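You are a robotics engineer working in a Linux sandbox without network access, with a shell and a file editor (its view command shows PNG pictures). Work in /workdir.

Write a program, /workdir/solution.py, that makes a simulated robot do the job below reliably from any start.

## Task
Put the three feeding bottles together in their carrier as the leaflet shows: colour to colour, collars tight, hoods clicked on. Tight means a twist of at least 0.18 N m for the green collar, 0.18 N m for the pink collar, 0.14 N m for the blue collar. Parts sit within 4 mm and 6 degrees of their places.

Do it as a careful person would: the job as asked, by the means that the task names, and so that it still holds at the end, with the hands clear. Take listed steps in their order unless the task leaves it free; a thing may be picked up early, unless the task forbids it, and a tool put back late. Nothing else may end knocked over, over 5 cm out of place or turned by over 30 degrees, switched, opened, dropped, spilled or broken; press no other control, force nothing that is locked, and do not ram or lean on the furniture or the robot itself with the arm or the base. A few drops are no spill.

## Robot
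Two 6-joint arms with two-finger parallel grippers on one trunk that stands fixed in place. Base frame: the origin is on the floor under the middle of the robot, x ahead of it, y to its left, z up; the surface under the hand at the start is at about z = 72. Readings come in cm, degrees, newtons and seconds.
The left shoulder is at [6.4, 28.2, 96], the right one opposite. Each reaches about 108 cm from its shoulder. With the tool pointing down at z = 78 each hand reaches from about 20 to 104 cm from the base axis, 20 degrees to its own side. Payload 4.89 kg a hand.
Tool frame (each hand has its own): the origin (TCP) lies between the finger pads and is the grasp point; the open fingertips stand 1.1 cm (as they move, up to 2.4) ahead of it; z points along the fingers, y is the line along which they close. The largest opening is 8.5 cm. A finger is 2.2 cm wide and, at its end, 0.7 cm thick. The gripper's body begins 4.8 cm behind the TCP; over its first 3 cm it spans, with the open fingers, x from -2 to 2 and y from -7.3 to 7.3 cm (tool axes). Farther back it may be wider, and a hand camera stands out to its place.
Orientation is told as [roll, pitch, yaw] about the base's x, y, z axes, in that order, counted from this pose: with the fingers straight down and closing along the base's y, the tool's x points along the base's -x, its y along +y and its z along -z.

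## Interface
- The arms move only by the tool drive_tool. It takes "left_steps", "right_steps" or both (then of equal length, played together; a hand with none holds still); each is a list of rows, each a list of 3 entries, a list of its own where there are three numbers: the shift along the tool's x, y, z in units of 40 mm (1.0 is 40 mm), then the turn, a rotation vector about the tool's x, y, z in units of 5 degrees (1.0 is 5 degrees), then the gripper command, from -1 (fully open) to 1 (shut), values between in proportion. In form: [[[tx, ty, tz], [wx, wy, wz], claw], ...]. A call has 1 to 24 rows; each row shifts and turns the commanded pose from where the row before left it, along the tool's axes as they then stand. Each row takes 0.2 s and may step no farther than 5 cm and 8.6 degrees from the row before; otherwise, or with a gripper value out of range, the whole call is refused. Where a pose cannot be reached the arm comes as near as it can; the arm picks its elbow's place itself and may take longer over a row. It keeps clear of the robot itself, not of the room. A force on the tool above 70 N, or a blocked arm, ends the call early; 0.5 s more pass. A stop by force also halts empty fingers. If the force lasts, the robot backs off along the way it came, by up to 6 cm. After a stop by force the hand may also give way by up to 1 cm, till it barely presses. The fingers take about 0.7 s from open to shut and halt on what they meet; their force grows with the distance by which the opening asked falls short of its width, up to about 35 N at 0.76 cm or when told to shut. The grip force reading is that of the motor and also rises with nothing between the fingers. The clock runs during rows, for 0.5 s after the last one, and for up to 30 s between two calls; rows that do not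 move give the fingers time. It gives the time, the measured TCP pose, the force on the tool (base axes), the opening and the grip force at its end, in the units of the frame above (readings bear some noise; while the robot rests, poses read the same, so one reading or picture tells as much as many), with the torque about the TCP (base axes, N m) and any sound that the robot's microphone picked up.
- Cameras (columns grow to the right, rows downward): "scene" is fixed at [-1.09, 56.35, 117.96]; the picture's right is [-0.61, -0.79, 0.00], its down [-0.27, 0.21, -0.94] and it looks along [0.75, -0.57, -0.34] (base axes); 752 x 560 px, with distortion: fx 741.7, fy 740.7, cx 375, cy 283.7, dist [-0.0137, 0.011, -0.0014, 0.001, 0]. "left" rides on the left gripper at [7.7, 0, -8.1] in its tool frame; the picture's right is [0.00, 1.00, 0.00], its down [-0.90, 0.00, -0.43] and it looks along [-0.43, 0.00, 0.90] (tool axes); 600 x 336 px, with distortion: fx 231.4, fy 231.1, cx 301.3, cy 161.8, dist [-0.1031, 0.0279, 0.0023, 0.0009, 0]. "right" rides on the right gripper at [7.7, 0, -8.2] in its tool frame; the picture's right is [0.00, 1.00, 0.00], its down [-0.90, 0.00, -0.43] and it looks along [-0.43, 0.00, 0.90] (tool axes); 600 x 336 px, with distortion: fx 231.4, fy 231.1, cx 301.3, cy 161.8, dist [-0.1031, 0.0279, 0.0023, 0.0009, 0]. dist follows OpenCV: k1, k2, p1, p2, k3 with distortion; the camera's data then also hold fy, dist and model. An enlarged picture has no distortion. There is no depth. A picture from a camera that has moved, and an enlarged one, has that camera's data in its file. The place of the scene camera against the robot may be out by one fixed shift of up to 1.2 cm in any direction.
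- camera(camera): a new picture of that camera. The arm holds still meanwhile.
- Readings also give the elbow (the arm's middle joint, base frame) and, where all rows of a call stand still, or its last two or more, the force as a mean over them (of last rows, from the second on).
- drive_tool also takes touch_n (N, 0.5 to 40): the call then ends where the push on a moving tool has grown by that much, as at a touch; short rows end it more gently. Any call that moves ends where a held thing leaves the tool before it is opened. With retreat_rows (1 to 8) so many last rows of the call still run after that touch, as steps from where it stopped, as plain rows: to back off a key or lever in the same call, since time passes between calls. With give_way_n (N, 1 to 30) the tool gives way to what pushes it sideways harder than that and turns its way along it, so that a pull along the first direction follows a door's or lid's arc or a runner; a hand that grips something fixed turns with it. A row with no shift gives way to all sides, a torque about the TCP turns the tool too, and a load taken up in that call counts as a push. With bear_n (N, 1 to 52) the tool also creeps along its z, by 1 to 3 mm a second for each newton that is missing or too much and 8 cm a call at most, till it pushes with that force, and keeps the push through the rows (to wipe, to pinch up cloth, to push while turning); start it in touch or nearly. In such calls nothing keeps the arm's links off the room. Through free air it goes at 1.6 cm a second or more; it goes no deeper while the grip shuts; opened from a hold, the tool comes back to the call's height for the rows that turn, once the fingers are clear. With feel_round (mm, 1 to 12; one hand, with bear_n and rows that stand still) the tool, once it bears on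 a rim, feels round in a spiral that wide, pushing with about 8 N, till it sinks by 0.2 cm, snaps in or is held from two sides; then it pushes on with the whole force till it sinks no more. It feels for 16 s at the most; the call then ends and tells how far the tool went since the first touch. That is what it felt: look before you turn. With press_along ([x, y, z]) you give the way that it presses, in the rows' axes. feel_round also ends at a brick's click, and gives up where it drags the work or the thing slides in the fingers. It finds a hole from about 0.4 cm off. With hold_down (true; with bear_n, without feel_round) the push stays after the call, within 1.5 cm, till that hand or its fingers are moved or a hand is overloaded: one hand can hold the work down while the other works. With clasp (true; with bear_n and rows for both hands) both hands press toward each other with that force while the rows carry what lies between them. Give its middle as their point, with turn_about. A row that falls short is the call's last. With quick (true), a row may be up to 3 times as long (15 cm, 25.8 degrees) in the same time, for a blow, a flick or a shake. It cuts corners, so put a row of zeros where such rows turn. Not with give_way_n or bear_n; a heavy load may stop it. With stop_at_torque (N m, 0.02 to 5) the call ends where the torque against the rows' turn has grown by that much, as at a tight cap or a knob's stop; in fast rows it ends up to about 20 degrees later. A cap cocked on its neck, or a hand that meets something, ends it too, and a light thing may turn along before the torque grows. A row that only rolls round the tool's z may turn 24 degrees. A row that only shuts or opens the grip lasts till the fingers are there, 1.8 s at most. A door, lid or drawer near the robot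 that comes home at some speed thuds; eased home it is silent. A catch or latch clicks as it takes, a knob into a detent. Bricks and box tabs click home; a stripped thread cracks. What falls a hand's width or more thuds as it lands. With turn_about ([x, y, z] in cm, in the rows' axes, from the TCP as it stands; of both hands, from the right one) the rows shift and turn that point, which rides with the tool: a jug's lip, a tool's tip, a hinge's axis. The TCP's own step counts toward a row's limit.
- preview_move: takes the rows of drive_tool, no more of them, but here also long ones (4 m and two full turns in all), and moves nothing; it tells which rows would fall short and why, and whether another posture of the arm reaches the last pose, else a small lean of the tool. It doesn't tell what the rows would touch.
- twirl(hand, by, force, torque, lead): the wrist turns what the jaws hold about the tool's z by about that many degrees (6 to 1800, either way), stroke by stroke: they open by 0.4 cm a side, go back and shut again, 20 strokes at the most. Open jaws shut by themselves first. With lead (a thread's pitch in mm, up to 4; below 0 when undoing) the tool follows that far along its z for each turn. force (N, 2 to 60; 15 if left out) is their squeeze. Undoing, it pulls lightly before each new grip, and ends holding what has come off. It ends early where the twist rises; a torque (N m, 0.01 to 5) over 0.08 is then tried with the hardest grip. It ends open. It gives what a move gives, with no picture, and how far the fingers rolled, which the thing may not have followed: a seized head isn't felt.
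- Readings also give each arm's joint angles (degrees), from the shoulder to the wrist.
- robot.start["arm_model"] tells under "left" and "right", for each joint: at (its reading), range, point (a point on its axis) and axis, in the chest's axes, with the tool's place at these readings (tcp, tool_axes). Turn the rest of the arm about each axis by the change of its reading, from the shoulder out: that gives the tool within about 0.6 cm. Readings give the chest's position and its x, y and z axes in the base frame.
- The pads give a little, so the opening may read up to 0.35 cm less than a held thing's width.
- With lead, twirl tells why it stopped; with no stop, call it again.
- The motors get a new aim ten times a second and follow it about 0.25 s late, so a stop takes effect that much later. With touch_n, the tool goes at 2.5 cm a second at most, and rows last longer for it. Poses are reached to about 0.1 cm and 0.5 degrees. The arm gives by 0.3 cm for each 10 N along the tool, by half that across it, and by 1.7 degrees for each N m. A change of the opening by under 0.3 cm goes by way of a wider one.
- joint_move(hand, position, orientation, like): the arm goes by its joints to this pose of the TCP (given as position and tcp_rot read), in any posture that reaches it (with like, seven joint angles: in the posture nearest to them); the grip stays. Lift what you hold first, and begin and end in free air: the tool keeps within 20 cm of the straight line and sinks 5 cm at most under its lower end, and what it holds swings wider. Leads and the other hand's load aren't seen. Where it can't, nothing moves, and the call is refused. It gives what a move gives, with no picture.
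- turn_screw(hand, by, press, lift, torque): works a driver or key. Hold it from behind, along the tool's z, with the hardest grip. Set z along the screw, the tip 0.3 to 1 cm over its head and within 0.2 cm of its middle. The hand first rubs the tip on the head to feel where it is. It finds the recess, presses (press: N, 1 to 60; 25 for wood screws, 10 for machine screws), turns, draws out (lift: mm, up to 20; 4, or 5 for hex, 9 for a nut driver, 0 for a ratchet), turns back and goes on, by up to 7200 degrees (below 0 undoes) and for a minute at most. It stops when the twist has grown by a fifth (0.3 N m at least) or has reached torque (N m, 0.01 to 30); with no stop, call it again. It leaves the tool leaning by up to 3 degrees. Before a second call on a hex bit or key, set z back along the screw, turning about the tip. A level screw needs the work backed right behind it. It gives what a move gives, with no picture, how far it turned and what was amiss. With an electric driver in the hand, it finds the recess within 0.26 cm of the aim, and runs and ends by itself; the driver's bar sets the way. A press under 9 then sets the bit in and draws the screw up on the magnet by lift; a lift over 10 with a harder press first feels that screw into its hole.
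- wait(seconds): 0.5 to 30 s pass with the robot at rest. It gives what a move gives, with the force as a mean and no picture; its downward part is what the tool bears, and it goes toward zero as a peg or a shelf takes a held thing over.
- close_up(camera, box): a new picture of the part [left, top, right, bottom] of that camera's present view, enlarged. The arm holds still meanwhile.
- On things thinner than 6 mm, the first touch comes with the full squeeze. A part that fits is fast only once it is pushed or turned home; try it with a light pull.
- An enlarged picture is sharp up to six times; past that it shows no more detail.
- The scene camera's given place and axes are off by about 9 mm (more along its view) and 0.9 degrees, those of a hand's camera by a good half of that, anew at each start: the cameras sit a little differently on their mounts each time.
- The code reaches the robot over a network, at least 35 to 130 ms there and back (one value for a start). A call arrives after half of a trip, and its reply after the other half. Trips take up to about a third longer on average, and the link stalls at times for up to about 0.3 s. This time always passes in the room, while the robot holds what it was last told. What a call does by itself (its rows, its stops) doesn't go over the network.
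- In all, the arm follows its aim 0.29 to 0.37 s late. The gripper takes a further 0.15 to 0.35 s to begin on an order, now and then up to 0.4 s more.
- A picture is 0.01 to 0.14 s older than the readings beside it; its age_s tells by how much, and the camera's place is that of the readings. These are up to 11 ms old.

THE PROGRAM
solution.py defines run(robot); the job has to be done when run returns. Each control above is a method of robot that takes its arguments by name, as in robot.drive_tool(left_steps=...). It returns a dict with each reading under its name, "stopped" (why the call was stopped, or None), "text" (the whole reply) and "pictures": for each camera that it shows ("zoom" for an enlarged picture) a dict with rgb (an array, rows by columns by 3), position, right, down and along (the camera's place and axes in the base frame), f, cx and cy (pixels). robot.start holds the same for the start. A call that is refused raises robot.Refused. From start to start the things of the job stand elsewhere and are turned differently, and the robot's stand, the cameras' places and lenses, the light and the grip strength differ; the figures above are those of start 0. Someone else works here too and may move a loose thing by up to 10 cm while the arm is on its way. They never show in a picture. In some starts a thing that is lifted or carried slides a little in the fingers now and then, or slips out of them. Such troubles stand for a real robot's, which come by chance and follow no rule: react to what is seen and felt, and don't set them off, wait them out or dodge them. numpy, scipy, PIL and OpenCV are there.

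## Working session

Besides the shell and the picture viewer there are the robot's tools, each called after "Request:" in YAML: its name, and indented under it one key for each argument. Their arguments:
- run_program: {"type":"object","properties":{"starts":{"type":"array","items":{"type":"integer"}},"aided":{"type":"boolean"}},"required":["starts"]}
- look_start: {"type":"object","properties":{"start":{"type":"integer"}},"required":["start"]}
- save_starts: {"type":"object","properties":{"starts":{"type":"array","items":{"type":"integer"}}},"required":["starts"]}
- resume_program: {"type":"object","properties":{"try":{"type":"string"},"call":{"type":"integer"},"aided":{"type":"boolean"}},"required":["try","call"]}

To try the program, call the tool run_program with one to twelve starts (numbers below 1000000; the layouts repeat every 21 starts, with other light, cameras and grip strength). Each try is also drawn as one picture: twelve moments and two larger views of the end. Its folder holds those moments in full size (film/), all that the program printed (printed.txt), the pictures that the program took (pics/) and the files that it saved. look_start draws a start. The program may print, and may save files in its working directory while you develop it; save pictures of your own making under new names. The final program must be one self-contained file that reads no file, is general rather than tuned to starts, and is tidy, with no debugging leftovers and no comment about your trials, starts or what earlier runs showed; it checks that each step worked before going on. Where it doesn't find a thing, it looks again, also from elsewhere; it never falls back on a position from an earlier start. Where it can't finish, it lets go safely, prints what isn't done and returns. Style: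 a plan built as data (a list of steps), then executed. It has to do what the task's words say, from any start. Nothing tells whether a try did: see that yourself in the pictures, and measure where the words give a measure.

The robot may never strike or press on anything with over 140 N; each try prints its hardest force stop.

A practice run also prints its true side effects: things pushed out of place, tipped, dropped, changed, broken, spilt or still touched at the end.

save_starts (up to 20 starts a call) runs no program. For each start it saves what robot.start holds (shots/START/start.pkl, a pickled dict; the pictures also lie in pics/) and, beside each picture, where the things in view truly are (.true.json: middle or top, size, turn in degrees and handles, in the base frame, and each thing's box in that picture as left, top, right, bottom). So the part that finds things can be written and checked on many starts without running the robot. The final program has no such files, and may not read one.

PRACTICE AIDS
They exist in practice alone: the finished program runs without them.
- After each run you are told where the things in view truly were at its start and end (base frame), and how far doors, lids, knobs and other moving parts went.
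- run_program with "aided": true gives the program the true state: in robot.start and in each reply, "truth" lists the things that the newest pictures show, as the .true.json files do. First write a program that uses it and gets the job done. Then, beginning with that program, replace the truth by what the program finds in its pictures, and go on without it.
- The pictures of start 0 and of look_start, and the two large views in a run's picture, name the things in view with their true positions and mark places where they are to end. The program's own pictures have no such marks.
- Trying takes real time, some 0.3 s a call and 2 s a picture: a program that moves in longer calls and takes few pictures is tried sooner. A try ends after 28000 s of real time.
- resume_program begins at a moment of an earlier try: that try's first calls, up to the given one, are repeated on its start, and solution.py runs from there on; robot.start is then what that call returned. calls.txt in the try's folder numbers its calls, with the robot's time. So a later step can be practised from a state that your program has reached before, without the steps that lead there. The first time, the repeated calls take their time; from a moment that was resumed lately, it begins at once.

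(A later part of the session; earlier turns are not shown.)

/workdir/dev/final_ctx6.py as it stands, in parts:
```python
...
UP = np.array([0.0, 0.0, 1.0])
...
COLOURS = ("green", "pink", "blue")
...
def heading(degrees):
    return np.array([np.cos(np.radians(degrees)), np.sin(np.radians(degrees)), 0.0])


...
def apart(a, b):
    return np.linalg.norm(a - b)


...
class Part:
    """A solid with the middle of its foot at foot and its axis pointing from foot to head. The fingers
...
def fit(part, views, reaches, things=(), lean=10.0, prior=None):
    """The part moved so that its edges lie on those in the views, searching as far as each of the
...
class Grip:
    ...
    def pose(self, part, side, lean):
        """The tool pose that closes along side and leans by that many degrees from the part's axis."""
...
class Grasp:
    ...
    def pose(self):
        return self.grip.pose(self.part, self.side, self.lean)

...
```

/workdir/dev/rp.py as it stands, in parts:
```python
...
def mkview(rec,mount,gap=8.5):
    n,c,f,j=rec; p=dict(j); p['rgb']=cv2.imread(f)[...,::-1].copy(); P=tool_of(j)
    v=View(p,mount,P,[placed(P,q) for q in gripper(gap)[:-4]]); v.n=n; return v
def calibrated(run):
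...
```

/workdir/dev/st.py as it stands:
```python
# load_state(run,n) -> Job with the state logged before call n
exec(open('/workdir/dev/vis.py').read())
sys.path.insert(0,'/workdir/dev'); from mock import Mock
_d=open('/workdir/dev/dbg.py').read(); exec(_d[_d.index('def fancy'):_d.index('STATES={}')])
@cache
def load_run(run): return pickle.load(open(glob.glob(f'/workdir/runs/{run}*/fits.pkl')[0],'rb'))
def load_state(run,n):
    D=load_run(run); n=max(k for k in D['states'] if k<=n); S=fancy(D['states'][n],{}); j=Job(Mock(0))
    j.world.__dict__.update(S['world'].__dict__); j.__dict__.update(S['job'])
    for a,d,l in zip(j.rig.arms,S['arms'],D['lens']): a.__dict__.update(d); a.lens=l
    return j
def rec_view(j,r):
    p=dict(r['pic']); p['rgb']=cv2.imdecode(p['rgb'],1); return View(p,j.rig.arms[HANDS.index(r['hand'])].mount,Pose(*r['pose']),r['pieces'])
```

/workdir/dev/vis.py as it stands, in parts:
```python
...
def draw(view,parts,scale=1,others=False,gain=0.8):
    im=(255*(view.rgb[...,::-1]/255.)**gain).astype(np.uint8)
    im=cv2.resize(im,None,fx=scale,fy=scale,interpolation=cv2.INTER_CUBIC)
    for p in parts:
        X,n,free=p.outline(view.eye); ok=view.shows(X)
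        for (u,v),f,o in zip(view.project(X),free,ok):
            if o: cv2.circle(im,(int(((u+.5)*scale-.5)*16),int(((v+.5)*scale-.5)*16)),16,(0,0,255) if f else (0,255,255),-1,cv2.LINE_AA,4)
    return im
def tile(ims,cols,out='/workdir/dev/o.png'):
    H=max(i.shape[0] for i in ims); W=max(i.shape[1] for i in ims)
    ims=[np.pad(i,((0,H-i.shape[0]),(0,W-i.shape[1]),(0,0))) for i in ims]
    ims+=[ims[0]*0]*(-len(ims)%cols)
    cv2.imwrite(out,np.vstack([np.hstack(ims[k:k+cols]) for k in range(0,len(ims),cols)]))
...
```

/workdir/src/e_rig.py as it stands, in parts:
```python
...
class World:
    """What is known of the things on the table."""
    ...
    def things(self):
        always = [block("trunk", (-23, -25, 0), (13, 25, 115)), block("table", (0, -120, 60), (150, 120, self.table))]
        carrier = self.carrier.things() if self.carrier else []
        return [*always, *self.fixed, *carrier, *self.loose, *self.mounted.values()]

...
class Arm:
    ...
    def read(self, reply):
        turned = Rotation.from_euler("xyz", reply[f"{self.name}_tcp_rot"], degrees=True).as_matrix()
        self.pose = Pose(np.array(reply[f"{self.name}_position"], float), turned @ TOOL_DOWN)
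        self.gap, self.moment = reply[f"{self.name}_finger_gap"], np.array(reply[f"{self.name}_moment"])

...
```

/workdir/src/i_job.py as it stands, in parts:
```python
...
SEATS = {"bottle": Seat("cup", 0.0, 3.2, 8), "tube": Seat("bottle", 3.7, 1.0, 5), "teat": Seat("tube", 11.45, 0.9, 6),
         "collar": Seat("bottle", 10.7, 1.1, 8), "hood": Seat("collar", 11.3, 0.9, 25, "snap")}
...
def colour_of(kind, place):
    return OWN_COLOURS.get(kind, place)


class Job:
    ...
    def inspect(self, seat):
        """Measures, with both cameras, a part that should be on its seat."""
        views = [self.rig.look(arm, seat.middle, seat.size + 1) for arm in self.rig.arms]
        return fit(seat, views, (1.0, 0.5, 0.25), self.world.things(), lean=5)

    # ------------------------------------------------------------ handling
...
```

View /workdir/runs/026_start1026/film.png

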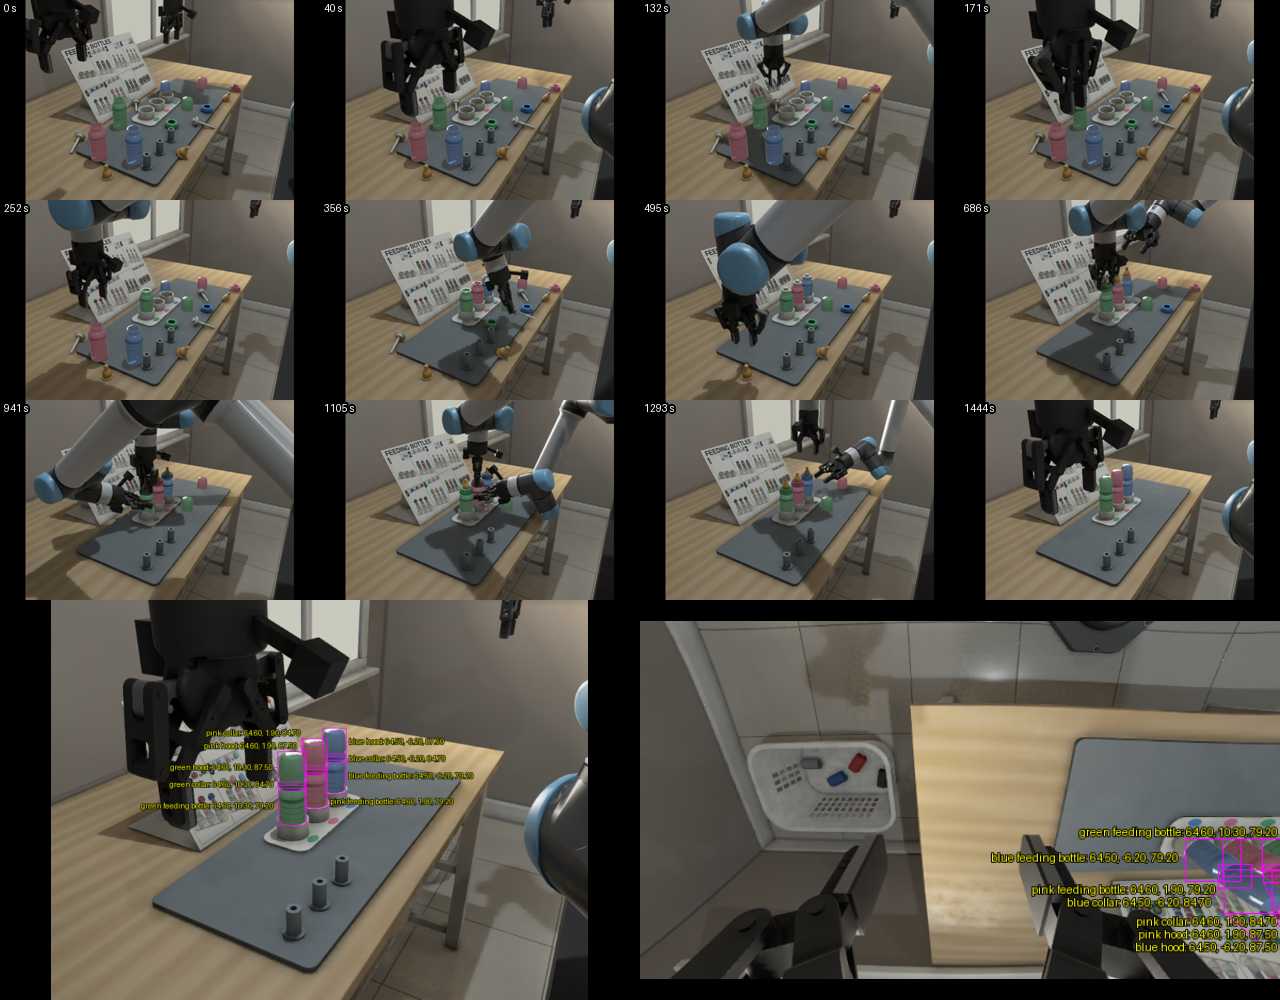

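```bash
cd /workdir; cat > /tmp/a.py <<'EOF'
exec(open('/workdir/dev/rp.py').read())
R,M,c,sc=calibrated('026_start1026'); print(sc,c.pose.at)
w=World(); w.carrier=c
seat=lambda k,p: Part(k,colour_of(k,p),c.cups[p].foot+SEATS[k].height*UP)
for p in COLOURS:
    for k in('bottle','tube','teat','collar'): w.mounted[k,p]=seat(k,p)
s=w.mounted['bottle','pink']; ims=[]
for n in(677,711):
  V=[mkview(R[n],M['right'],6.5)]
  rng=np.random.default_rng(1); out=[]
  for i in range(60):
    s.foot[:]=c.cups['pink'].foot+rng.normal(size=3)*[.08,.08,.0]
    pr=lambda each: [(UP, each.foot, s.foot[2], 0.002)]
    r=fit(s,V,(0.8,0.4,0.2),w.things(),0,pr); r2=fit(s,V,(0.3,0.2),w.things(),0,pr)
    out.append(np.r_[r.score,(r.foot-c.cups['pink'].foot)[:2],r2.score,(r2.foot-c.cups['pink'].foot)[:2]])
  out=np.array(out); print(n,V[0].eye); print(out[np.argsort(out[:,0])][[0,1,2,3,10,20,30,40,59]])
  ims.append(draw(V[0],[r],1.3))
tile(ims,2)
EOF
python3 /tmp/a.py | tail -24
```

```text
0.5084951693113348 [64.559  1.994 73.535]
677 [46.467  2.193 79.496]
[[ 0.413  1.047 -0.025  0.407  0.457 -0.089]
 [ 0.416  1.083 -0.022  0.42   0.463 -0.089]
 [ 0.418  0.688 -0.056  0.405  0.431 -0.095]
 [ 0.419  0.727 -0.051  0.42   0.517 -0.079]
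 [ 0.422  0.657 -0.061  0.42   0.46  -0.089]
 [ 0.428  0.729 -0.051  0.415  0.46  -0.089]
 [ 0.429  0.691 -0.057  0.412  0.467 -0.087]
 [ 0.43   0.676 -0.059  0.379  0.095 -0.134]
 [ 0.432  0.652 -0.063  0.391  0.35  -0.111]]
711 [52.674  1.432 93.026]
[[ 0.559  0.068 -0.14   0.558  0.054 -0.141]
 [ 0.559  0.07  -0.14   0.559  0.068 -0.14 ]
 [ 0.559  0.072 -0.141  0.56   0.074 -0.142]
 [ 0.559  0.072 -0.141  0.56   0.062 -0.141]
 [ 0.559  0.07  -0.142  0.559  0.071 -0.141]
 [ 0.56   0.074 -0.142  0.56   0.073 -0.141]
 [ 0.56   0.07  -0.142  0.557  0.054 -0.142]
 [ 0.56   0.076 -0.143  0.555  0.046 -0.14 ]
 [ 0.56   0.073 -0.142  0.557  0.075 -0.139]]
```

View /workdir/dev/o.png

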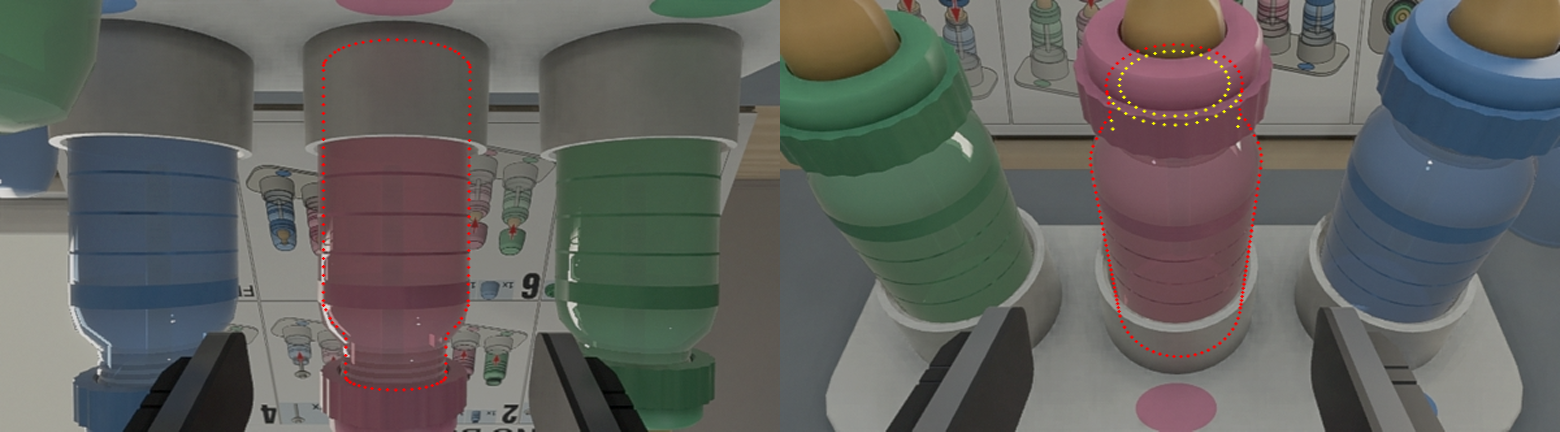

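```bash
cd /workdir; cat > dev/c12.py <<'EOF'
# inspect: false alarms under jitter and missed misplacements, old (wide) against new (best of wide and narrow)
exec(open('/workdir/dev/st.py').read())
rng=np.random.default_rng(0); T=Counter()
for run in sys.argv[1:]:
    try: D=load_run(run)
    except Exception as e: continue
    for f in D['fits']:
        if f['who']!='inspect': continue
        j=load_state(run,f['n']); V=[rec_view(j,r) for r in f['views']]; k,c,foot,ax,_,_=f['guess']
        things=[t for t in j.world.things() if not(isinstance(t,Part) and t in j.world.loose and t.name==f'{c} {k}')]
        bad=lambda r,s:r.score<.2 or apart(r.middle,s.middle)>.45 or r.tilt>7
        for mode in('j','j','j','j','up','side'):
            d={'j':rng.normal(size=3)*[.07,.07,.03],'up':np.array([0,0,-.7]),'side':.7*heading(rng.uniform(0,360))}[mode]
            s=Part(k,c,f['got'][0]*(mode!='j')+foot*(mode=='j')+d); th=[t for t in things if not(isinstance(t,Part) and t.kind==k and apart(t.middle,s.middle)<1.5)]
            a=fit(s,V,(1.0,.5,.25),th,5); b=max((a,fit(s,V,(.4,.2),th,2)),key=lambda p:p.score)
            T[k,mode,'n']+=1; T[k,mode,'old']+=int(bad(a,s)); T[k,mode,'new']+=int(bad(b,s))
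    load_run.cache_clear()
for k in('bottle','tube','teat','collar'):
    print(k,{m:[T[k,m,x] for x in('n','old','new')] for m in('j','up','side')})
EOF
nproc; (OMP_NUM_THREADS=1 timeout 560 python3 dev/c12.py 023_start10 023_start12 023_start13 023_start15 023_start17 023_start19 023_start6 024_start21 024_start22 024_start23 024_start25 024_start26 > /tmp/o1.txt 2>&1 &  OMP_NUM_THREADS=1 timeout 560 python3 dev/c12.py 024_start30 024_start36 024_start37 024_start39 025_start24 025_start27 025_start29 025_start31 025_start32 025_start33 025_start38 025_start49 > /tmp/o2.txt 2>&1; wait); cat /tmp/o1.txt /tmp/o2.txt | tail -20
```

```text
2
bottle {'j': [144, 0, 0], 'up': [36, 36, 36], 'side': [36, 36, 36]}
tube {'j': [144, 0, 0], 'up': [36, 36, 36], 'side': [36, 34, 34]}
teat {'j': [144, 0, 0], 'up': [36, 36, 36], 'side': [36, 36, 36]}
collar {'j': [144, 0, 0], 'up': [36, 35, 36], 'side': [36, 36, 36]}
bottle {'j': [144, 0, 0], 'up': [36, 36, 36], 'side': [36, 36, 36]}
tube {'j': [144, 0, 0], 'up': [36, 36, 36], 'side': [36, 35, 33]}
teat {'j': [144, 2, 0], 'up': [36, 36, 36], 'side': [36, 36, 36]}
collar {'j': [144, 0, 0], 'up': [36, 36, 36], 'side': [36, 36, 36]}
```

```bash
cd /workdir; python3 - <<'EOF'
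p='src/i_job.py'; s=open(p).read()
a="""        return fit(seat, views, (1.0, 0.5, 0.25), self.world.things(), lean=5)
"""
b="""        fits = [fit(seat, views, reaches, self.world.things(), lean)
                for reaches, lean in (((0.4, 0.2), 2), ((1.0, 0.5, 0.25), 5))]
        return max(fits, key=lambda part: part.score)
"""
assert s.count(a)==1; open(p,'w').write(s.replace(a,b))
EOF
cat dev/mk.sh; dev/mk.sh; diff solution.py dev/final_ctx6.py; python3 -c "import ast;ast.parse(open('solution.py').read())"; python3 -m pyflakes solution.py 2>&1 | head; md5sum solution.py; cp solution.py dev/final_ctx7.py
sed -n 1,40p solution.py; timeout 400 python3 dev/sim.py 0 3 2>&1 | tail -8
```

```text
#!/bin/bash
# mk.sh [extra files]: solution.py = src/*.py + extras
cd /workdir; cat src/*.py "$@" > solution.py; python -c "import ast;ast.parse(open('solution.py').read())" && wc -l solution.py
1930 solution.py
1592,1594c1592
<         fits = [fit(seat, views, reaches, self.world.things(), lean)
<                 for reaches, lean in (((0.4, 0.2), 2), ((1.0, 0.5, 0.25), 5))]
<         return max(fits, key=lambda part: part.score)
---
>         return fit(seat, views, (1.0, 0.5, 0.25), self.world.things(), lean=5)
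python3.13: No module named pyflakes
75834ed71ba85daa51b81dd6ffa661d1  solution.py
"""Puts three feeding bottles together in their carrier: bottles, vent tubes, teats, collars, hoods.

Lengths are in cm, in the robot's base frame. Every part is a solid of revolution; it is found by
fitting its outline to the pictures of the hand cameras, which are first calibrated on the carrier.
"""
from collections import Counter
from copy import copy
from dataclasses import dataclass, field, replace
from functools import cache
from itertools import permutations, product

import cv2
import numpy as np
from scipy import ndimage
from scipy.spatial.distance import cdist
from scipy.spatial.transform import Rotation

UP = np.array([0.0, 0.0, 1.0])
HANDS = ("left", "right")
COLOURS = ("green", "pink", "blue")


def unit(v):
    v = np.asarray(v, float)
    return v / np.maximum(np.linalg.norm(v, axis=-1, keepdims=True), 1e-9)


def turn(axis, degrees):
    return Rotation.from_rotvec(unit(axis) * np.radians(degrees)).as_matrix()


def angle_between(a, b):
    return np.degrees(np.arccos(np.clip(unit(a) @ unit(b), -1, 1)))


def turn_onto(a, b):
    """The shortest turn that takes direction a to direction b."""
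    axis = np.cross(a, b)
    return turn(axis if np.linalg.norm(axis) > 1e-9 else across(a)[0], angle_between(a, b))

The blue collar is tight at 0.37 N m.
All three bottles are put together.
== 0 seated 15 calls 400 t 894 hits {} cpu 28
The green collar is tight at 0.43 N m.
The pink collar is tight at 0.43 N m.
The blue collar is tight at 0.37 N m.
All three bottles are put together.
== 3 seated 15 calls 405 t 914 hits {} cpu 31
```

Request:
run_program:
  starts: [1008,1009,1012,1013,1024,1020,1014,1018]

```text
start 1008: the program ran to its end; ended at 1311 s after 837 calls; force stops 0; side effects: none; picture: runs/027_start1008/film.png
truly, at the start (base frame, cm): green feeding bottle middle [82.6, 19.9, 78.6], turned 83.0 degrees; vent tube middle [52.2, 24.6, 76.3], turned -26.0 degrees; teat middle [66.7, 25.9, 75.0], turned -140.0 degrees; pink feeding bottle middle [55.8, 9.8, 78.6], turned -91.0 degrees; vent tube middle [77.4, 36.1, 76.3], turned 42.0 degrees; teat middle [50.3, -23.6, 74.0], turned -12.0 degrees; blue feeding bottle middle [54.2, 2.5, 78.6], turned -173.0 degrees; vent tube middle [73.9, 17.5, 74.2], turned -30.0 degrees; teat middle [54.8, 17.5, 75.0], turned 16.0 degrees; green collar middle [63.7, -1.7, 74.0], turned -62.0 degrees; green hood middle [79.7, -31.0, 75.5], turned -24.0 degrees; pink collar middle [52.3, -33.3, 73.7], turned -177.0 degrees; pink hood middle [59.8, -44.6, 74.5], turned 59.0 degrees; blue collar middle [68.7, -25.0, 74.0], turned 150.0 degrees; blue hood middle [77.2, -22.6, 75.5], turned -29.0 degrees; grey draining board middle [68.5, -3.0, 74.7], turned -90.0 degrees
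truly, at the end (base frame, cm): green feeding bottle middle [74.5, 5.2, 79.2], turned 67.0 degrees; vent tube middle [74.5, 5.1, 81.6], turned -43.0 degrees; teat middle [74.5, 5.1, 87.1], turned -158.0 degrees; pink feeding bottle middle [74.7, -2.9, 79.2], turned 179.0 degrees; vent tube middle [74.7, -2.9, 81.6], turned 11.0 degrees; teat middle [74.7, -2.9, 87.1], turned -15.0 degrees; blue feeding bottle middle [74.6, -11.2, 79.2], turned -129.0 degrees; teat middle [74.6, -11.2, 87.1], turned 94.0 degrees; green collar middle [74.5, 5.2, 84.7], turned -66.0 degrees; green hood middle [74.5, 5.2, 87.5], turned -44.0 degrees; pink collar middle [74.7, -2.9, 84.7], turned -163.0 degrees; pink hood middle [74.7, -2.9, 87.5], turned 89.0 degrees; blue collar middle [74.6, -11.2, 84.7], turned 136.0 degrees; blue hood middle [74.6, -11.2, 87.5], turned 1.0 degrees
Trying to put the collar at the blue mark: the blue collar stopped short of its place.
The green collar is tight at 0.49 N m.
The pink collar is tight at 0.52 N m.
The blue collar is tight at 0.43 N m.
All three bottles are put together.

start 1009: the program ran to its end; ended at 1207 s after 806 calls; force stops 0; side effects: none; picture: runs/027_start1009/film.png
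truly, at the start (base frame, cm): green feeding bottle middle [76.8, 22.3, 78.6], turned -108.0 degrees; vent tube middle [71.3, 37.0, 76.3], turned -11.0 degrees; teat middle [70.0, 23.6, 75.0], turned 88.0 degrees; pink feeding bottle middle [61.5, 37.1, 77.6], turned 124.0 degrees; vent tube middle [62.9, 27.2, 74.2], turned 14.0 degrees; teat middle [46.4, 16.7, 74.5], turned 133.0 degrees; blue feeding bottle middle [65.4, 15.0, 78.6], turned 76.0 degrees; vent tube middle [51.6, 6.9, 74.2], turned 41.0 degrees; teat middle [60.0, -5.8, 75.0], turned -28.0 degrees; green collar middle [65.2, -43.0, 73.0], turned 98.0 degrees; green hood middle [75.5, -30.7, 75.5], turned 57.0 degrees; pink collar middle [72.4, -21.3, 74.0], turned -178.0 degrees; pink hood middle [72.4, -42.7, 75.0], turned -88.0 degrees; blue collar middle [48.6, -5.0, 74.0], turned -75.0 degrees; blue hood middle [57.1, -36.0, 75.5], turned -21.0 degrees; bottle carrier middle [68.9, -3.0, 74.9], turned -90.0 degrees
truly, at the end (base frame, cm): green feeding bottle middle [69.3, 5.2, 79.2], turned -122.0 degrees; pink feeding bottle middle [69.4, -3.0, 79.2], turned 77.0 degrees; teat middle [69.6, -11.3, 87.1], turned 104.0 degrees; blue feeding bottle middle [69.6, -11.3, 79.2], turned 32.0 degrees; vent tube middle [69.5, -11.3, 81.6], turned 39.0 degrees; green collar middle [69.3, 5.2, 84.7], turned 63.0 degrees; green hood middle [69.3, 5.2, 87.5], turned 71.0 degrees; pink collar middle [69.4, -3.0, 84.7], turned 148.0 degrees; pink hood middle [69.4, -3.0, 87.5], turned -134.0 degrees; blue collar middle [69.6, -11.3, 84.7], turned 171.0 degrees; blue hood middle [69.6, -11.3, 87.5], turned 29.0 degrees
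The green collar is tight at 0.48 N m.
The pink collar is tight at 0.41 N m.
The blue collar is tight at 0.41 N m.
All three bottles are put together.

start 1012: the program ran to its end; ended at 1321 s after 877 calls; force stops 0; side effects: none; picture: runs/027_start1012/film.png
truly, at the start (base frame, cm): green feeding bottle middle [59.6, 31.0, 78.6], turned 87.0 degrees; vent tube middle [60.3, 22.7, 74.2], turned -153.0 degrees; teat middle [69.7, 32.8, 74.7], turned 157.0 degrees; pink feeding bottle middle [54.3, 42.8, 77.6], turned -54.0 degrees; vent tube middle [37.7, 24.2, 76.3], turned -153.0 degrees; teat middle [47.7, 21.6, 75.0], turned 98.0 degrees; blue feeding bottle middle [47.2, 15.1, 78.6], turned -95.0 degrees; vent tube middle [36.5, 37.0, 76.3], turned 170.0 degrees; teat middle [47.2, 3.3, 75.0], turned -115.0 degrees; green collar middle [67.2, -31.2, 74.0], turned 129.0 degrees; green hood middle [53.4, -33.2, 75.5], turned -35.0 degrees; pink collar middle [42.9, -31.4, 74.0], turned -166.0 degrees; pink hood middle [53.9, -16.3, 75.5], turned 168.0 degrees; blue collar middle [40.9, -20.1, 74.0], turned -30.0 degrees; blue hood middle [62.8, -16.9, 75.5], turned -129.0 degrees; bottle carrier middle [58.9, 2.0, 74.9], turned -90.0 degrees
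truly, at the end (base frame, cm): green feeding bottle middle [59.4, 10.2, 79.2], turned 73.0 degrees; teat middle [59.7, -6.2, 87.1], turned 162.0 degrees; pink feeding bottle middle [59.5, 1.9, 79.2], turned -99.0 degrees; blue feeding bottle middle [59.6, -6.2, 79.2], turned 11.0 degrees; teat middle [59.5, 10.2, 87.1], turned -132.0 degrees; green collar middle [59.4, 10.2, 84.7], turned 97.0 degrees; green hood middle [59.4, 10.2, 87.5], turned -6.0 degrees; pink collar middle [59.5, 1.9, 84.7], turned 161.0 degrees; pink hood middle [59.5, 1.9, 87.5], turned 153.0 degrees; blue collar middle [59.6, -6.2, 84.7], turned -145.0 degrees; blue hood middle [59.6, -6.2, 87.5], turned 156.0 degrees
Trying to put the tube at the blue mark: the white tube needs another grasp.
Trying to put the collar at the pink mark: the pink collar stopped short of its place.
The green collar is tight at 0.43 N m.
Trying to tighten the collar at the pink mark: the pink bottle in the carrier is not where it was.
The pink collar is tight at 0.40 N m.
The blue collar is tight at 0.41 N m.
All three bottles are put together.

start 1013: the program ran to its end; ended at 1365 s after 819 calls; force stops 0; side effects: none; picture: runs/027_start1013/film.png
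truly, at the start (base frame, cm): green feeding bottle middle [70.3, 19.8, 78.6], turned -75.0 degrees; vent tube middle [44.4, 5.9, 73.6], turned -135.0 degrees; teat middle [54.2, 30.7, 74.5], turned -125.0 degrees; pink feeding bottle middle [63.2, 36.5, 74.6], turned -180.0 degrees; vent tube middle [40.5, 19.1, 76.3], turned 175.0 degrees; teat middle [66.2, 10.4, 75.0], turned 33.0 degrees; blue feeding bottle middle [53.8, 10.8, 78.6], turned 174.0 degrees; vent tube middle [58.0, 19.8, 74.2], turned -112.0 degrees; teat middle [51.4, -25.8, 75.0], turned -178.0 degrees; green collar middle [63.2, -37.4, 74.0], turned 151.0 degrees; green hood middle [41.3, -19.3, 75.0], turned -76.0 degrees; pink collar middle [51.2, -46.1, 73.7], turned -127.0 degrees; pink hood middle [46.6, -36.1, 75.5], turned -25.0 degrees; blue collar middle [55.3, -37.0, 74.0], turned -175.0 degrees; blue hood middle [75.3, -35.8, 75.1], turned 158.0 degrees; grey draining board middle [58.5, -8.0, 74.7], turned -90.0 degrees
truly, at the end (base frame, cm): green feeding bottle middle [64.5, 0.1, 79.2], turned -105.0 degrees; teat middle [64.6, -16.1, 87.1], turned -82.0 degrees; pink feeding bottle middle [64.5, -8.0, 79.2], turned 157.0 degrees; teat middle [64.5, -8.0, 87.1], turned -14.0 degrees; blue feeding bottle middle [64.5, -16.2, 79.2], turned -67.0 degrees; teat middle [64.5, 0.1, 87.1], turned -150.0 degrees; green collar middle [64.5, 0.1, 84.7], turned 44.0 degrees; green hood middle [64.5, 0.1, 87.5], turned -61.0 degrees; pink collar middle [64.5, -8.0, 84.7], turned 163.0 degrees; pink hood middle [64.5, -8.0, 87.5], turned 23.0 degrees; blue collar middle [64.5, -16.2, 84.7], turned 102.0 degrees; blue hood middle [64.5, -16.2, 87.5], turned -155.0 degrees
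truly, parts that move: brown mailer right inner wall turns from 90 (shut) to 0 (open) degrees: 0 at the start, 0 to 0 on the way, 0 at the end
Trying to put the tube at the blue mark: there is no way to bring the white tube to its place.
Trying to get ready: the fingers met something at the white tube.
The green collar is tight at 0.41 N m.
The pink collar is tight at 0.48 N m.
The blue collar is tight at 0.36 N m.
All three bottles are put together.

start 1024: the program ran to its end; ended at 1273 s after 793 calls; force stops 0; side effects: none; picture: runs/027_start1024/film.png
truly, at the start (base frame, cm): green feeding bottle middle [76.2, 27.4, 77.6], turned -43.0 degrees; vent tube middle [47.5, 5.4, 74.2], turned 118.0 degrees; teat middle [54.9, 7.9, 75.0], turned 85.0 degrees; pink feeding bottle middle [54.5, 28.9, 78.6], turned -9.0 degrees; vent tube middle [41.6, 1.2, 76.3], turned 70.0 degrees; teat middle [41.5, 11.7, 74.5], turned -85.0 degrees; blue feeding bottle middle [72.9, -6.5, 78.6], turned -92.0 degrees; vent tube middle [62.3, 16.4, 74.2], turned -65.0 degrees; teat middle [41.4, 19.6, 74.0], turned 67.0 degrees; green collar middle [51.8, -17.0, 74.0], turned -111.0 degrees; green hood middle [58.1, -34.8, 75.5], turned -172.0 degrees; pink collar middle [46.2, -37.7, 74.0], turned -62.0 degrees; pink hood middle [51.6, -3.0, 75.5], turned -9.0 degrees; blue collar middle [70.4, -34.6, 74.0], turned 31.0 degrees; blue hood middle [66.9, -26.8, 75.5], turned -100.0 degrees; grey draining board middle [58.5, -3.0, 74.7], turned -90.0 degrees
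truly, at the end (base frame, cm): green feeding bottle middle [64.4, 5.1, 79.2], turned -60.0 degrees; teat middle [64.6, -3.1, 87.1], turned 52.0 degrees; pink feeding bottle middle [64.5, -3.1, 79.2], turned -100.0 degrees; teat middle [64.4, -11.3, 87.1], turned -120.0 degrees; blue feeding bottle middle [64.5, -11.3, 79.2], turned -49.0 degrees; teat middle [64.4, 5.0, 87.1], turned 51.0 degrees; green collar middle [64.4, 5.1, 84.7], turned -130.0 degrees; green hood middle [64.4, 5.1, 87.5], turned -141.0 degrees; pink collar middle [64.5, -3.1, 84.7], turned -35.0 degrees; pink hood middle [64.5, -3.1, 87.5], turned 36.0 degrees; blue collar middle [64.5, -11.3, 84.7], turned -52.0 degrees; blue hood middle [64.5, -11.3, 87.5], turned -72.0 degrees
The green collar is tight at 0.46 N m.
The pink collar is tight at 0.45 N m.
The blue collar is tight at 0.37 N m.
All three bottles are put together.

start 1020: the program ran to its end; ended at 1364 s after 878 calls; force stops 0; side effects: none; picture: runs/027_start1020/film.png
truly, at the start (base frame, cm): green feeding bottle middle [65.0, 18.1, 78.6], turned 130.0 degrees; vent tube middle [64.5, 38.1, 76.3], turned -177.0 degrees; teat middle [48.1, 35.6, 74.5], turned 58.0 degrees; pink feeding bottle middle [51.2, 17.8, 78.6], turned -62.0 degrees; vent tube middle [52.5, 2.3, 74.2], turned 156.0 degrees; teat middle [46.3, -14.0, 74.5], turned -158.0 degrees; blue feeding bottle middle [85.9, 26.9, 74.6], turned 88.0 degrees; vent tube middle [70.5, 35.8, 76.3], turned -58.0 degrees; teat middle [46.9, -27.6, 74.6], turned -57.0 degrees; green collar middle [47.3, -5.3, 73.7], turned -18.0 degrees; green hood middle [66.5, -35.0, 75.5], turned -90.0 degrees; pink collar middle [56.7, -37.3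, 74.0], turned 77.0 degrees; pink hood middle [72.5, -26.0, 75.5], turned -54.0 degrees; blue collar middle [54.1, -13.8, 74.0], turned 170.0 degrees; blue hood middle [73.8, -39.0, 75.5], turned 18.0 degrees; grey draining board middle [63.5, -3.0, 74.7], turned -90.0 degrees
truly, at the end (base frame, cm): green feeding bottle middle [69.6, 5.1, 79.2], turned 115.0 degrees; teat middle [69.7, 5.2, 87.1], turned 118.0 degrees; pink feeding bottle middle [69.6, -3.0, 79.2], turned 9.0 degrees; blue feeding bottle middle [69.5, -11.2, 79.2], turned 143.0 degrees; teat middle [69.5, -11.2, 87.1], turned -54.0 degrees; green collar middle [69.6, 5.1, 84.7], turned -157.0 degrees; green hood middle [69.6, 5.1, 87.5], turned -15.0 degrees; pink collar middle [69.6, -3.0, 84.7], turned 115.0 degrees; pink hood middle [69.6, -3.0, 87.5], turned -22.0 degrees; blue collar middle [69.5, -11.2, 84.7], turned 84.0 degrees; blue hood middle [69.5, -11.2, 87.5], turned 46.0 degrees
Trying to put the bottle at the blue mark: there is no way to bring the blue bottle to its place.
The green collar is tight at 0.42 N m.
Trying to tighten the collar at the pink mark: the pink bottle in the carrier is not where it was.
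The pink collar is tight at 0.46 N m.
The blue collar is tight at 0.37 N m.
All three bottles are put together.

start 1014: the program ran to its end; ended at 1388 s after 972 calls; force stops 0; side effects: none; picture: runs/027_start1014/film.png
truly, at the start (base frame, cm): green feeding bottle middle [51.3, 22.0, 78.6], turned -173.0 degrees; vent tube middle [37.4, 15.6, 76.3], turned 2.0 degrees; teat middle [52.5, 31.9, 74.0], turned 81.0 degrees; pink feeding bottle middle [77.9, 24.4, 74.6], turned -85.0 degrees; vent tube middle [36.7, -12.2, 76.3], turned 14.0 degrees; teat middle [36.5, -18.9, 74.5], turned 164.0 degrees; blue feeding bottle middle [48.2, 1.6, 78.6], turned -100.0 degrees; vent tube middle [36.3, 2.1, 76.3], turned 83.0 degrees; teat middle [36.2, -25.3, 74.0], turned 103.0 degrees; green collar middle [42.8, -34.5, 74.0], turned -4.0 degrees; green hood middle [62.5, -42.9, 75.5], turned -135.0 degrees; pink collar middle [66.3, -31.5, 74.0], turned 115.0 degrees; pink hood middle [45.0, -7.5, 75.5], turned -177.0 degrees; blue collar middle [45.2, -43.0, 74.0], turned 91.0 degrees; blue hood middle [57.5, -27.9, 75.5], turned 54.0 degrees; bottle leaflet middle [83.3, -5.2, 85.3], turned -90.0 degrees
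truly, at the end (base frame, cm): green feeding bottle middle [59.5, 0.2, 79.2], turned 157.0 degrees; vent tube middle [37.4, 15.6, 76.3], turned 2.0 degrees; teat middle [52.5, 31.9, 74.0], turned 81.0 degrees; pink feeding bottle middle [93.3, 30.5, 74.6], turned 147.0 degrees; vent tube middle [36.7, -12.2, 76.3], turned 14.0 degrees; teat middle [36.5, -18.9, 74.5], turned 164.0 degrees; blue feeding bottle middle [59.6, -16.2, 79.2], turned -85.0 degrees; vent tube middle [36.3, 2.1, 76.3], turned 83.0 degrees; teat middle [36.2, -25.3, 74.0], turned 103.0 degrees; green collar middle [42.8, -34.5, 74.0], turned -4.0 degrees; green hood middle [62.5, -42.9, 75.5], turned -135.0 degrees; pink collar middle [66.3, -31.5, 74.0], turned 115.0 degrees; pink hood middle [46.7, -11.7, 75.5], turned -174.0 degrees; blue collar middle [45.2, -43.0, 74.0], turned 91.0 degrees; blue hood middle [57.5, -27.9, 75.5], turned 54.0 degrees
Trying to put the bottle at the pink mark: there is no way to bring the pink bottle to its place.
Trying to get ready: the pink bottle has left the fingers.
Trying to put the bottle at the pink mark: the pink bottle is not to be found.
Trying to put the bottle at the pink mark: the pink bottle is not to be found.
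Trying to put the bottle at the pink mark: the pink bottle is not to be found.
Trying to put the bottle at the pink mark: the pink bottle is not to be found.
Trying to put the bottle at the pink mark: the pink bottle is not where it was.
Trying to put the bottle at the pink mark: the pink bottle is not to be found.
Trying to put the bottle at the pink mark: the pink bottle is not to be found.
Not done: put the bottle at the pink mark; put the tube at the green mark; put the tube at the pink mark; put the tube at the blue mark; put the teat at the green mark; put the teat at the pink mark; put the teat at the blue mark; put the collar at the green mark; put the collar at the pink mark; put the collar at the blue mark; tighten the collar at the green mark; tighten the collar at the pink mark; tighten the collar at the blue mark; put the hood at the green mark; put the hood at the pink mark; put the hood at the blue mark

start 1018: the program ran to its end; ended at 1400 s after 869 calls; force stops 0; side effects: none; picture: runs/027_start1018/film.png
truly, at the start (base frame, cm): green feeding bottle middle [47.4, -6.0, 78.6], turned -38.0 degrees; vent tube middle [49.3, 5.4, 74.2], turned -171.0 degrees; teat middle [35.5, 14.0, 74.0], turned -56.0 degrees; pink feeding bottle middle [75.7, 14.0, 74.6], turned 87.0 degrees; vent tube middle [53.9, 14.8, 74.2], turned -108.0 degrees; teat middle [54.3, -41.5, 75.0], turned 78.0 degrees; blue feeding bottle middle [47.5, 26.7, 77.6], turned 156.0 degrees; vent tube middle [38.9, -14.2, 73.7], turned 68.0 degrees; teat middle [61.4, -32.1, 75.0], turned 113.0 degrees; green collar middle [37.7, -35.6, 73.8], turned -2.0 degrees; green hood middle [45.5, -25.6, 75.5], turned -6.0 degrees; pink collar middle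 [48.3, -51.0, 73.7], turned -78.0 degrees; pink hood middle [36.7, -28.1, 75.1], turned 115.0 degrees; blue collar middle [61.9, -53.4, 73.0], turned 135.0 degrees; blue hood middle [66.0, -40.4, 75.5], turned 16.0 degrees; bottle carrier middle [58.9, -13.0, 74.9], turned -90.0 degrees
truly, at the end (base frame, cm): green feeding bottle middle [59.7, -5.1, 79.2], turned -9.0 degrees; teat middle [59.6, -21.4, 87.1], turned -103.0 degrees; pink feeding bottle middle [59.7, -13.3, 79.2], turned 169.0 degrees; teat middle [59.7, -5.1, 87.1], turned 119.0 degrees; blue feeding bottle middle [59.7, -21.4, 79.2], turned 111.0 degrees; green collar middle [59.7, -5.1, 84.7], turned 32.0 degrees; green hood middle [59.7, -5.1, 87.5], turned -48.0 degrees; pink collar middle [59.7, -13.3, 84.7], turned -126.0 degrees; pink hood middle [59.7, -13.3, 87.5], turned 58.0 degrees; blue collar middle [59.7, -21.4, 84.7], turned -10.0 degrees; blue hood middle [59.7, -21.4, 87.5], turned -30.0 degrees
Trying to put the bottle at the pink mark: there is no way to bring the pink bottle to its place.
The green collar is tight at 0.46 N m.
The pink collar is tight at 0.46 N m.
The blue collar is tight at 0.45 N m.
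Trying to put the hood at the green mark: the green hood is not where it was.
All three bottles are put together.
```

View /workdir/runs/027_start1014/film.png

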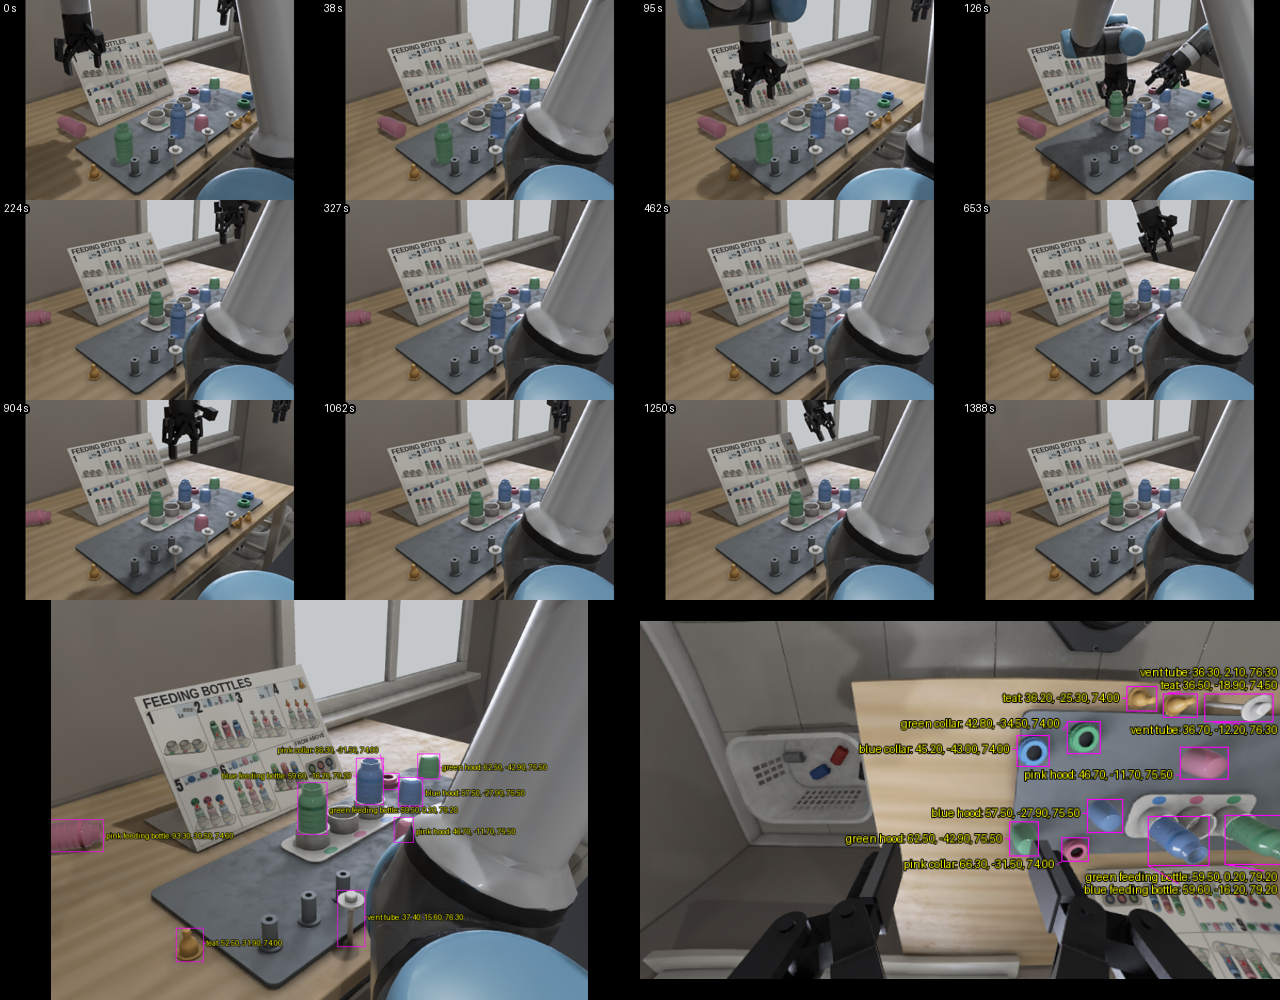

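```bash
cd /workdir; cat src/g_detect.py; awk '$2>120 && $2<300' runs/027_start1014/calls.txt | grep -v preview_move | awk '{printf "%s:%s:%s ", $1,$2,substr($4,1,2)} END{print ""}' | fold -w 220; ls runs/027_start1014/pics | grep png | sed -n 58,110p | tr '\n' ' '
```

```text
# ---------------------------------------------------------------- finding the parts

# The tilts, in degrees from upright, at which each kind of part can rest on a level surface.
RESTS = {"bottle": (0, 90), "hood": (0, 94, 180), "collar": (0, 90, 180), "teat": (0, 108, 180), "tube": (0, 79, 180)}


class ColourVolume:
    """How much each place over the table looks like each colour, on average over the views."""
    CELL = 0.5

    def __init__(self, views, low, high, colours, known):
        self.low = np.array(low, float)
        steps = [np.arange(a, b, self.CELL).astype(np.float32) for a, b in zip(low, high)]
        self.points = np.stack(np.meshgrid(*steps, indexing="ij"), -1)
        sums = {colour: np.zeros((2, *self.points.shape[:3]), np.float32) for colour in colours}
        for view in views:
            rows, columns, seen = map(np.array, zip(*map(view.locate, self.points)))
            for colour, (total, count) in sums.items():
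                mask, telling = view.coloured(colour)
                for thing in known:
                    if colour == "white" and thing.kind in ("leaflet", "plate", "cup"):
                        telling = telling & ~view.area(thing.surface())
                counts = seen & telling[rows, columns]
                total += mask[rows, columns] * counts
                count += counts
        self.shares = {colour: total / np.maximum(count + 0.3, min(len(views), 3))
                       for colour, (total, count) in sums.items()}
        for thing in known:
            self.remove(thing)

    def remove(self, thing):
        """Takes out what a known thing accounts for."""
        first, last = (np.maximum((thing.middle + sign * (thing.size + 1) - self.low) / self.CELL, 0).astype(int)
                       for sign in (-1, 1))
        box = tuple(slice(a, b + 1) for a, b in zip(first, last))
        for layer, points in enumerate(self.points[box]):
            taken = thing.distance(points) < (0.2 if thing.kind in GROUND else 0.6)
            for share in self.shares.values():
                share[box][layer][taken] = 0

    def guesses(self, kind, colour, world, count, perched=False):
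        """The poses in which a part would best be filled with its colour: a few at each of that many
        places. They rest on the ground or, if perched, are at any height and tilt."""
        share = self.shares[colour]
        if perched:
            middles, tilts, step = self.points[ndimage.maximum_filter(share > 0.5, 3)], range(0, 181, 30), 30
        else:
            middles, tilts, step = self.points[ndimage.maximum_filter(share.max(axis=2) > 0.5, 7), 0], RESTS[kind], 15
        found, ground = [], world.ground(middles)
        for tilt in tilts if len(middles) else ():
            for direction in range(0, 360, step if 0 < tilt < 180 else 360):
                axis = turn(heading(direction), tilt) @ UP
                part = Part(kind, colour, -axis * SOLIDS[kind].height / 2, axis)
                points = part.surface(0.8)
                if not perched:
                    middles[:, 2] = ground - points[:, 2].min()
                points = points[np.linspace(0, len(points) - 1, 40).astype(int)] * [0.85, 0.85, 1]
                index = np.rint((middles[:, None] + points - self.low) / self.CELL).astype(int)
                fill = share.ravel()[np.ravel_multi_index(index.T, share.shape, mode="clip")].mean(axis=0)
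                for _ in range(count):
                    best = np.argmax(fill)
                    found.append(replace(part, foot=part.foot + middles[best], score=fill[best] + 0.1 * (tilt == 0)))
                    fill[np.linalg.norm(middles - middles[best], axis=1) < 2.5] = 0
        places = []
        for part in sorted(found, key=lambda part: -part.score):
            place = next((place for place in places if apart(place[0].middle, part.middle) < part.size + 0.5), None)
            if place is None:
                places.append([part])
            elif len(place) < 4 and all(part.axis @ other.axis < 0.75 for other in place):
                place.append(part)
        return [part for place in places[:count] for part in place if part.score > max(0.3, 0.6 * place[0].score)]


def filled(part, views, things):
    """How much of what the views show of the part has its colour."""
    points, others = part.surface(0.8), neighbours(part, things)
    points = part.at((points - part.foot) @ part.axis[:, None]) * 0.2 + points * 0.8
    shares = []
    for view in views:
        rows, columns, seen = view.locate(points)
        for other in others:
            seen[seen] = ~other.hides(points[seen], view.eye)
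        shares.append(view.coloured(part.colour)[0][rows[seen], columns[seen]])
    shares = np.concatenate(shares)
    return shares.mean() if len(shares) else 0.0


def evident(part, views, things):
    """Whether the views show the part there, by its colour or by its edges."""
    return filled(part, views, things) > 0.3 or fit(part, views, (0.2,), things, lean=0).score > 0.35


def fit_loose(guess, views, world, things, reaches=(1.2, 0.7, 0.4), lean=14):
    """A loose part fitted to the views, and scored by its edges and its colour. A guess that rests on
    the ground stays on it."""
    def resting(part):
        point = world.lowest(part)
        return [(UP, point, world.ground(point), 0.1)]

    things, prior = neighbours(guess, things), None if world.perched(guess) else resting
    part = fit(guess, views, reaches, things, lean, prior)
    points, upright = part.surface(), UP * np.sign(part.axis[2])
    if prior and abs(part.axis[2]) > 0.97 and np.ptp(world.ground(points[points[:, 2] < points[:, 2].min() + 1.5])) == 0:
        standing = replace(part, foot=part.middle - upright * part.solid.height / 2, axis=upright)
        part = fit(standing, views, reaches[-2:], things, 0, prior)
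    return replace(part, score=part.score * filled(part, views, things))


def detect(wanted, views, world, seats):
    """Finds the wanted (kind, colour) pairs, as far as they are there. Large kinds come first; of each, first those
    that plainly rest on the ground, then those that may be perched on something, such as on one of the seats."""
    middle, top = world.board.pose.at, max(part.middle[2] + 7 for part in seats)
    volume = ColourVolume(views, [*middle[:2] - [26, 62], world.table + 0.25], [*middle[:2] + [34, 62], top],
                          {colour for _, colour in wanted}, world.things())
    found, missing = [], Counter(wanted)
    for kinds, perched in product((("bottle",), ("hood", "collar"), ("teat", "tube")), (False, True)):
        guesses = []
        for (kind, colour), count in missing.items():
            if kind in kinds and count:
                guesses += volume.guesses(kind, colour, world, 1 + 2 * count)
                if perched:
                    guesses += volume.guesses(kind, colour, world, 1 + count, perched)
                    guesses += [replace(seat, colour=colour) for seat in seats if seat.kind == kind]
        fits = [fit_loose(guess, views, world, world.things() + found) for guess in guesses]
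        for part in sorted(fits, key=lambda part: -part.score * (1 - 0.1 * (part.tilt > 135) - 0.15 * world.perched(part))):
            surface = part.surface()
            if (missing[part.kind, part.colour] and part.score > (0.2 if perched else 0.42)
                    and all(apart(other.middle, part.middle) > 2.8 for other in found)
                    and all(thing.distance(surface).min() > -0.45 for thing in found + list(world.mounted.values()))):
                missing[part.kind, part.colour] -= 1
                found.append(part)
                volume.remove(part)
    return found


116:121.2:dr 117:126.3:dr 118:127.6:dr 119:130.8:dr 120:130.9:cl 121:131.0:cl 123:135.7:dr 125:169.6:dr 126:169.8:ca 127:169.9:cl 128:171.9:dr 129:172.0:cl 130:173.4:dr 131:176.6:dr 132:177.8:dr 133:179.3:dr 134:181.3:dr
 136:184.0:dr 138:187.2:dr 139:187.3:ca 141:189.7:dr 142:189.8:ca 144:192.3:dr 145:192.5:ca 147:194.8:dr 148:194.9:ca 150:198.7:dr 152:200.6:dr 153:200.8:ca 155:203.0:dr 156:203.2:ca 158:205.7:dr 159:205.8:ca 161:208.2:d
r 162:208.4:ca 164:226.9:dr 166:229.9:dr 167:230.0:ca 169:232.3:dr 170:232.4:ca 172:235.2:dr 173:235.3:ca 175:237.2:dr 176:237.4:ca 178:241.3:dr 180:243.7:dr 181:243.8:ca 183:246.1:dr 184:246.2:ca 186:248.8:dr 187:248.9:
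ca 189:251.0:dr 190:251.1:ca 192:268.8:dr 194:270.9:dr 195:271.1:ca 197:273.4:dr 198:273.5:ca 200:276.1:dr 201:276.2:ca 203:278.5:dr 204:278.7:ca 206:282.0:dr 208:283.9:dr 209:284.1:ca 211:286.4:dr 212:286.5:ca 214:289.0
:dr 215:289.2:ca 217:291.5:dr 218:291.6:ca 
100_zoom.png 1014_right.png 1017_right.png 101_zoom.png 1020_right.png 1023_right.png 108_left.png 109_zoom.png 111_zoom.png 121_zoom.png 126_zoom.png 127_zoom.png 128_zoom.png 136_zoom.png 137_zoom.png 144_left.png 145_zoom.png 147_zoom.png 159_left.png 162_left.png 165_left.png 168_left.png 174_right.png 177_right.png 180_right.png 183_right.png 189_left.png 192_left.png 195_left.png 199_left.png 204_right.png 207_right.png 210_right.png 214_right.png 220_left.png 223_left.png 226_left.png 229_left.png 235_right.png 238_right.png 241_right.png 244_right.png 250_left.png 253_left.png 256_left.png 259_left.png 265_right.png 268_right.png 271_right.png 274_right.png 280_left.png 283_left.png 286_left.png 
```

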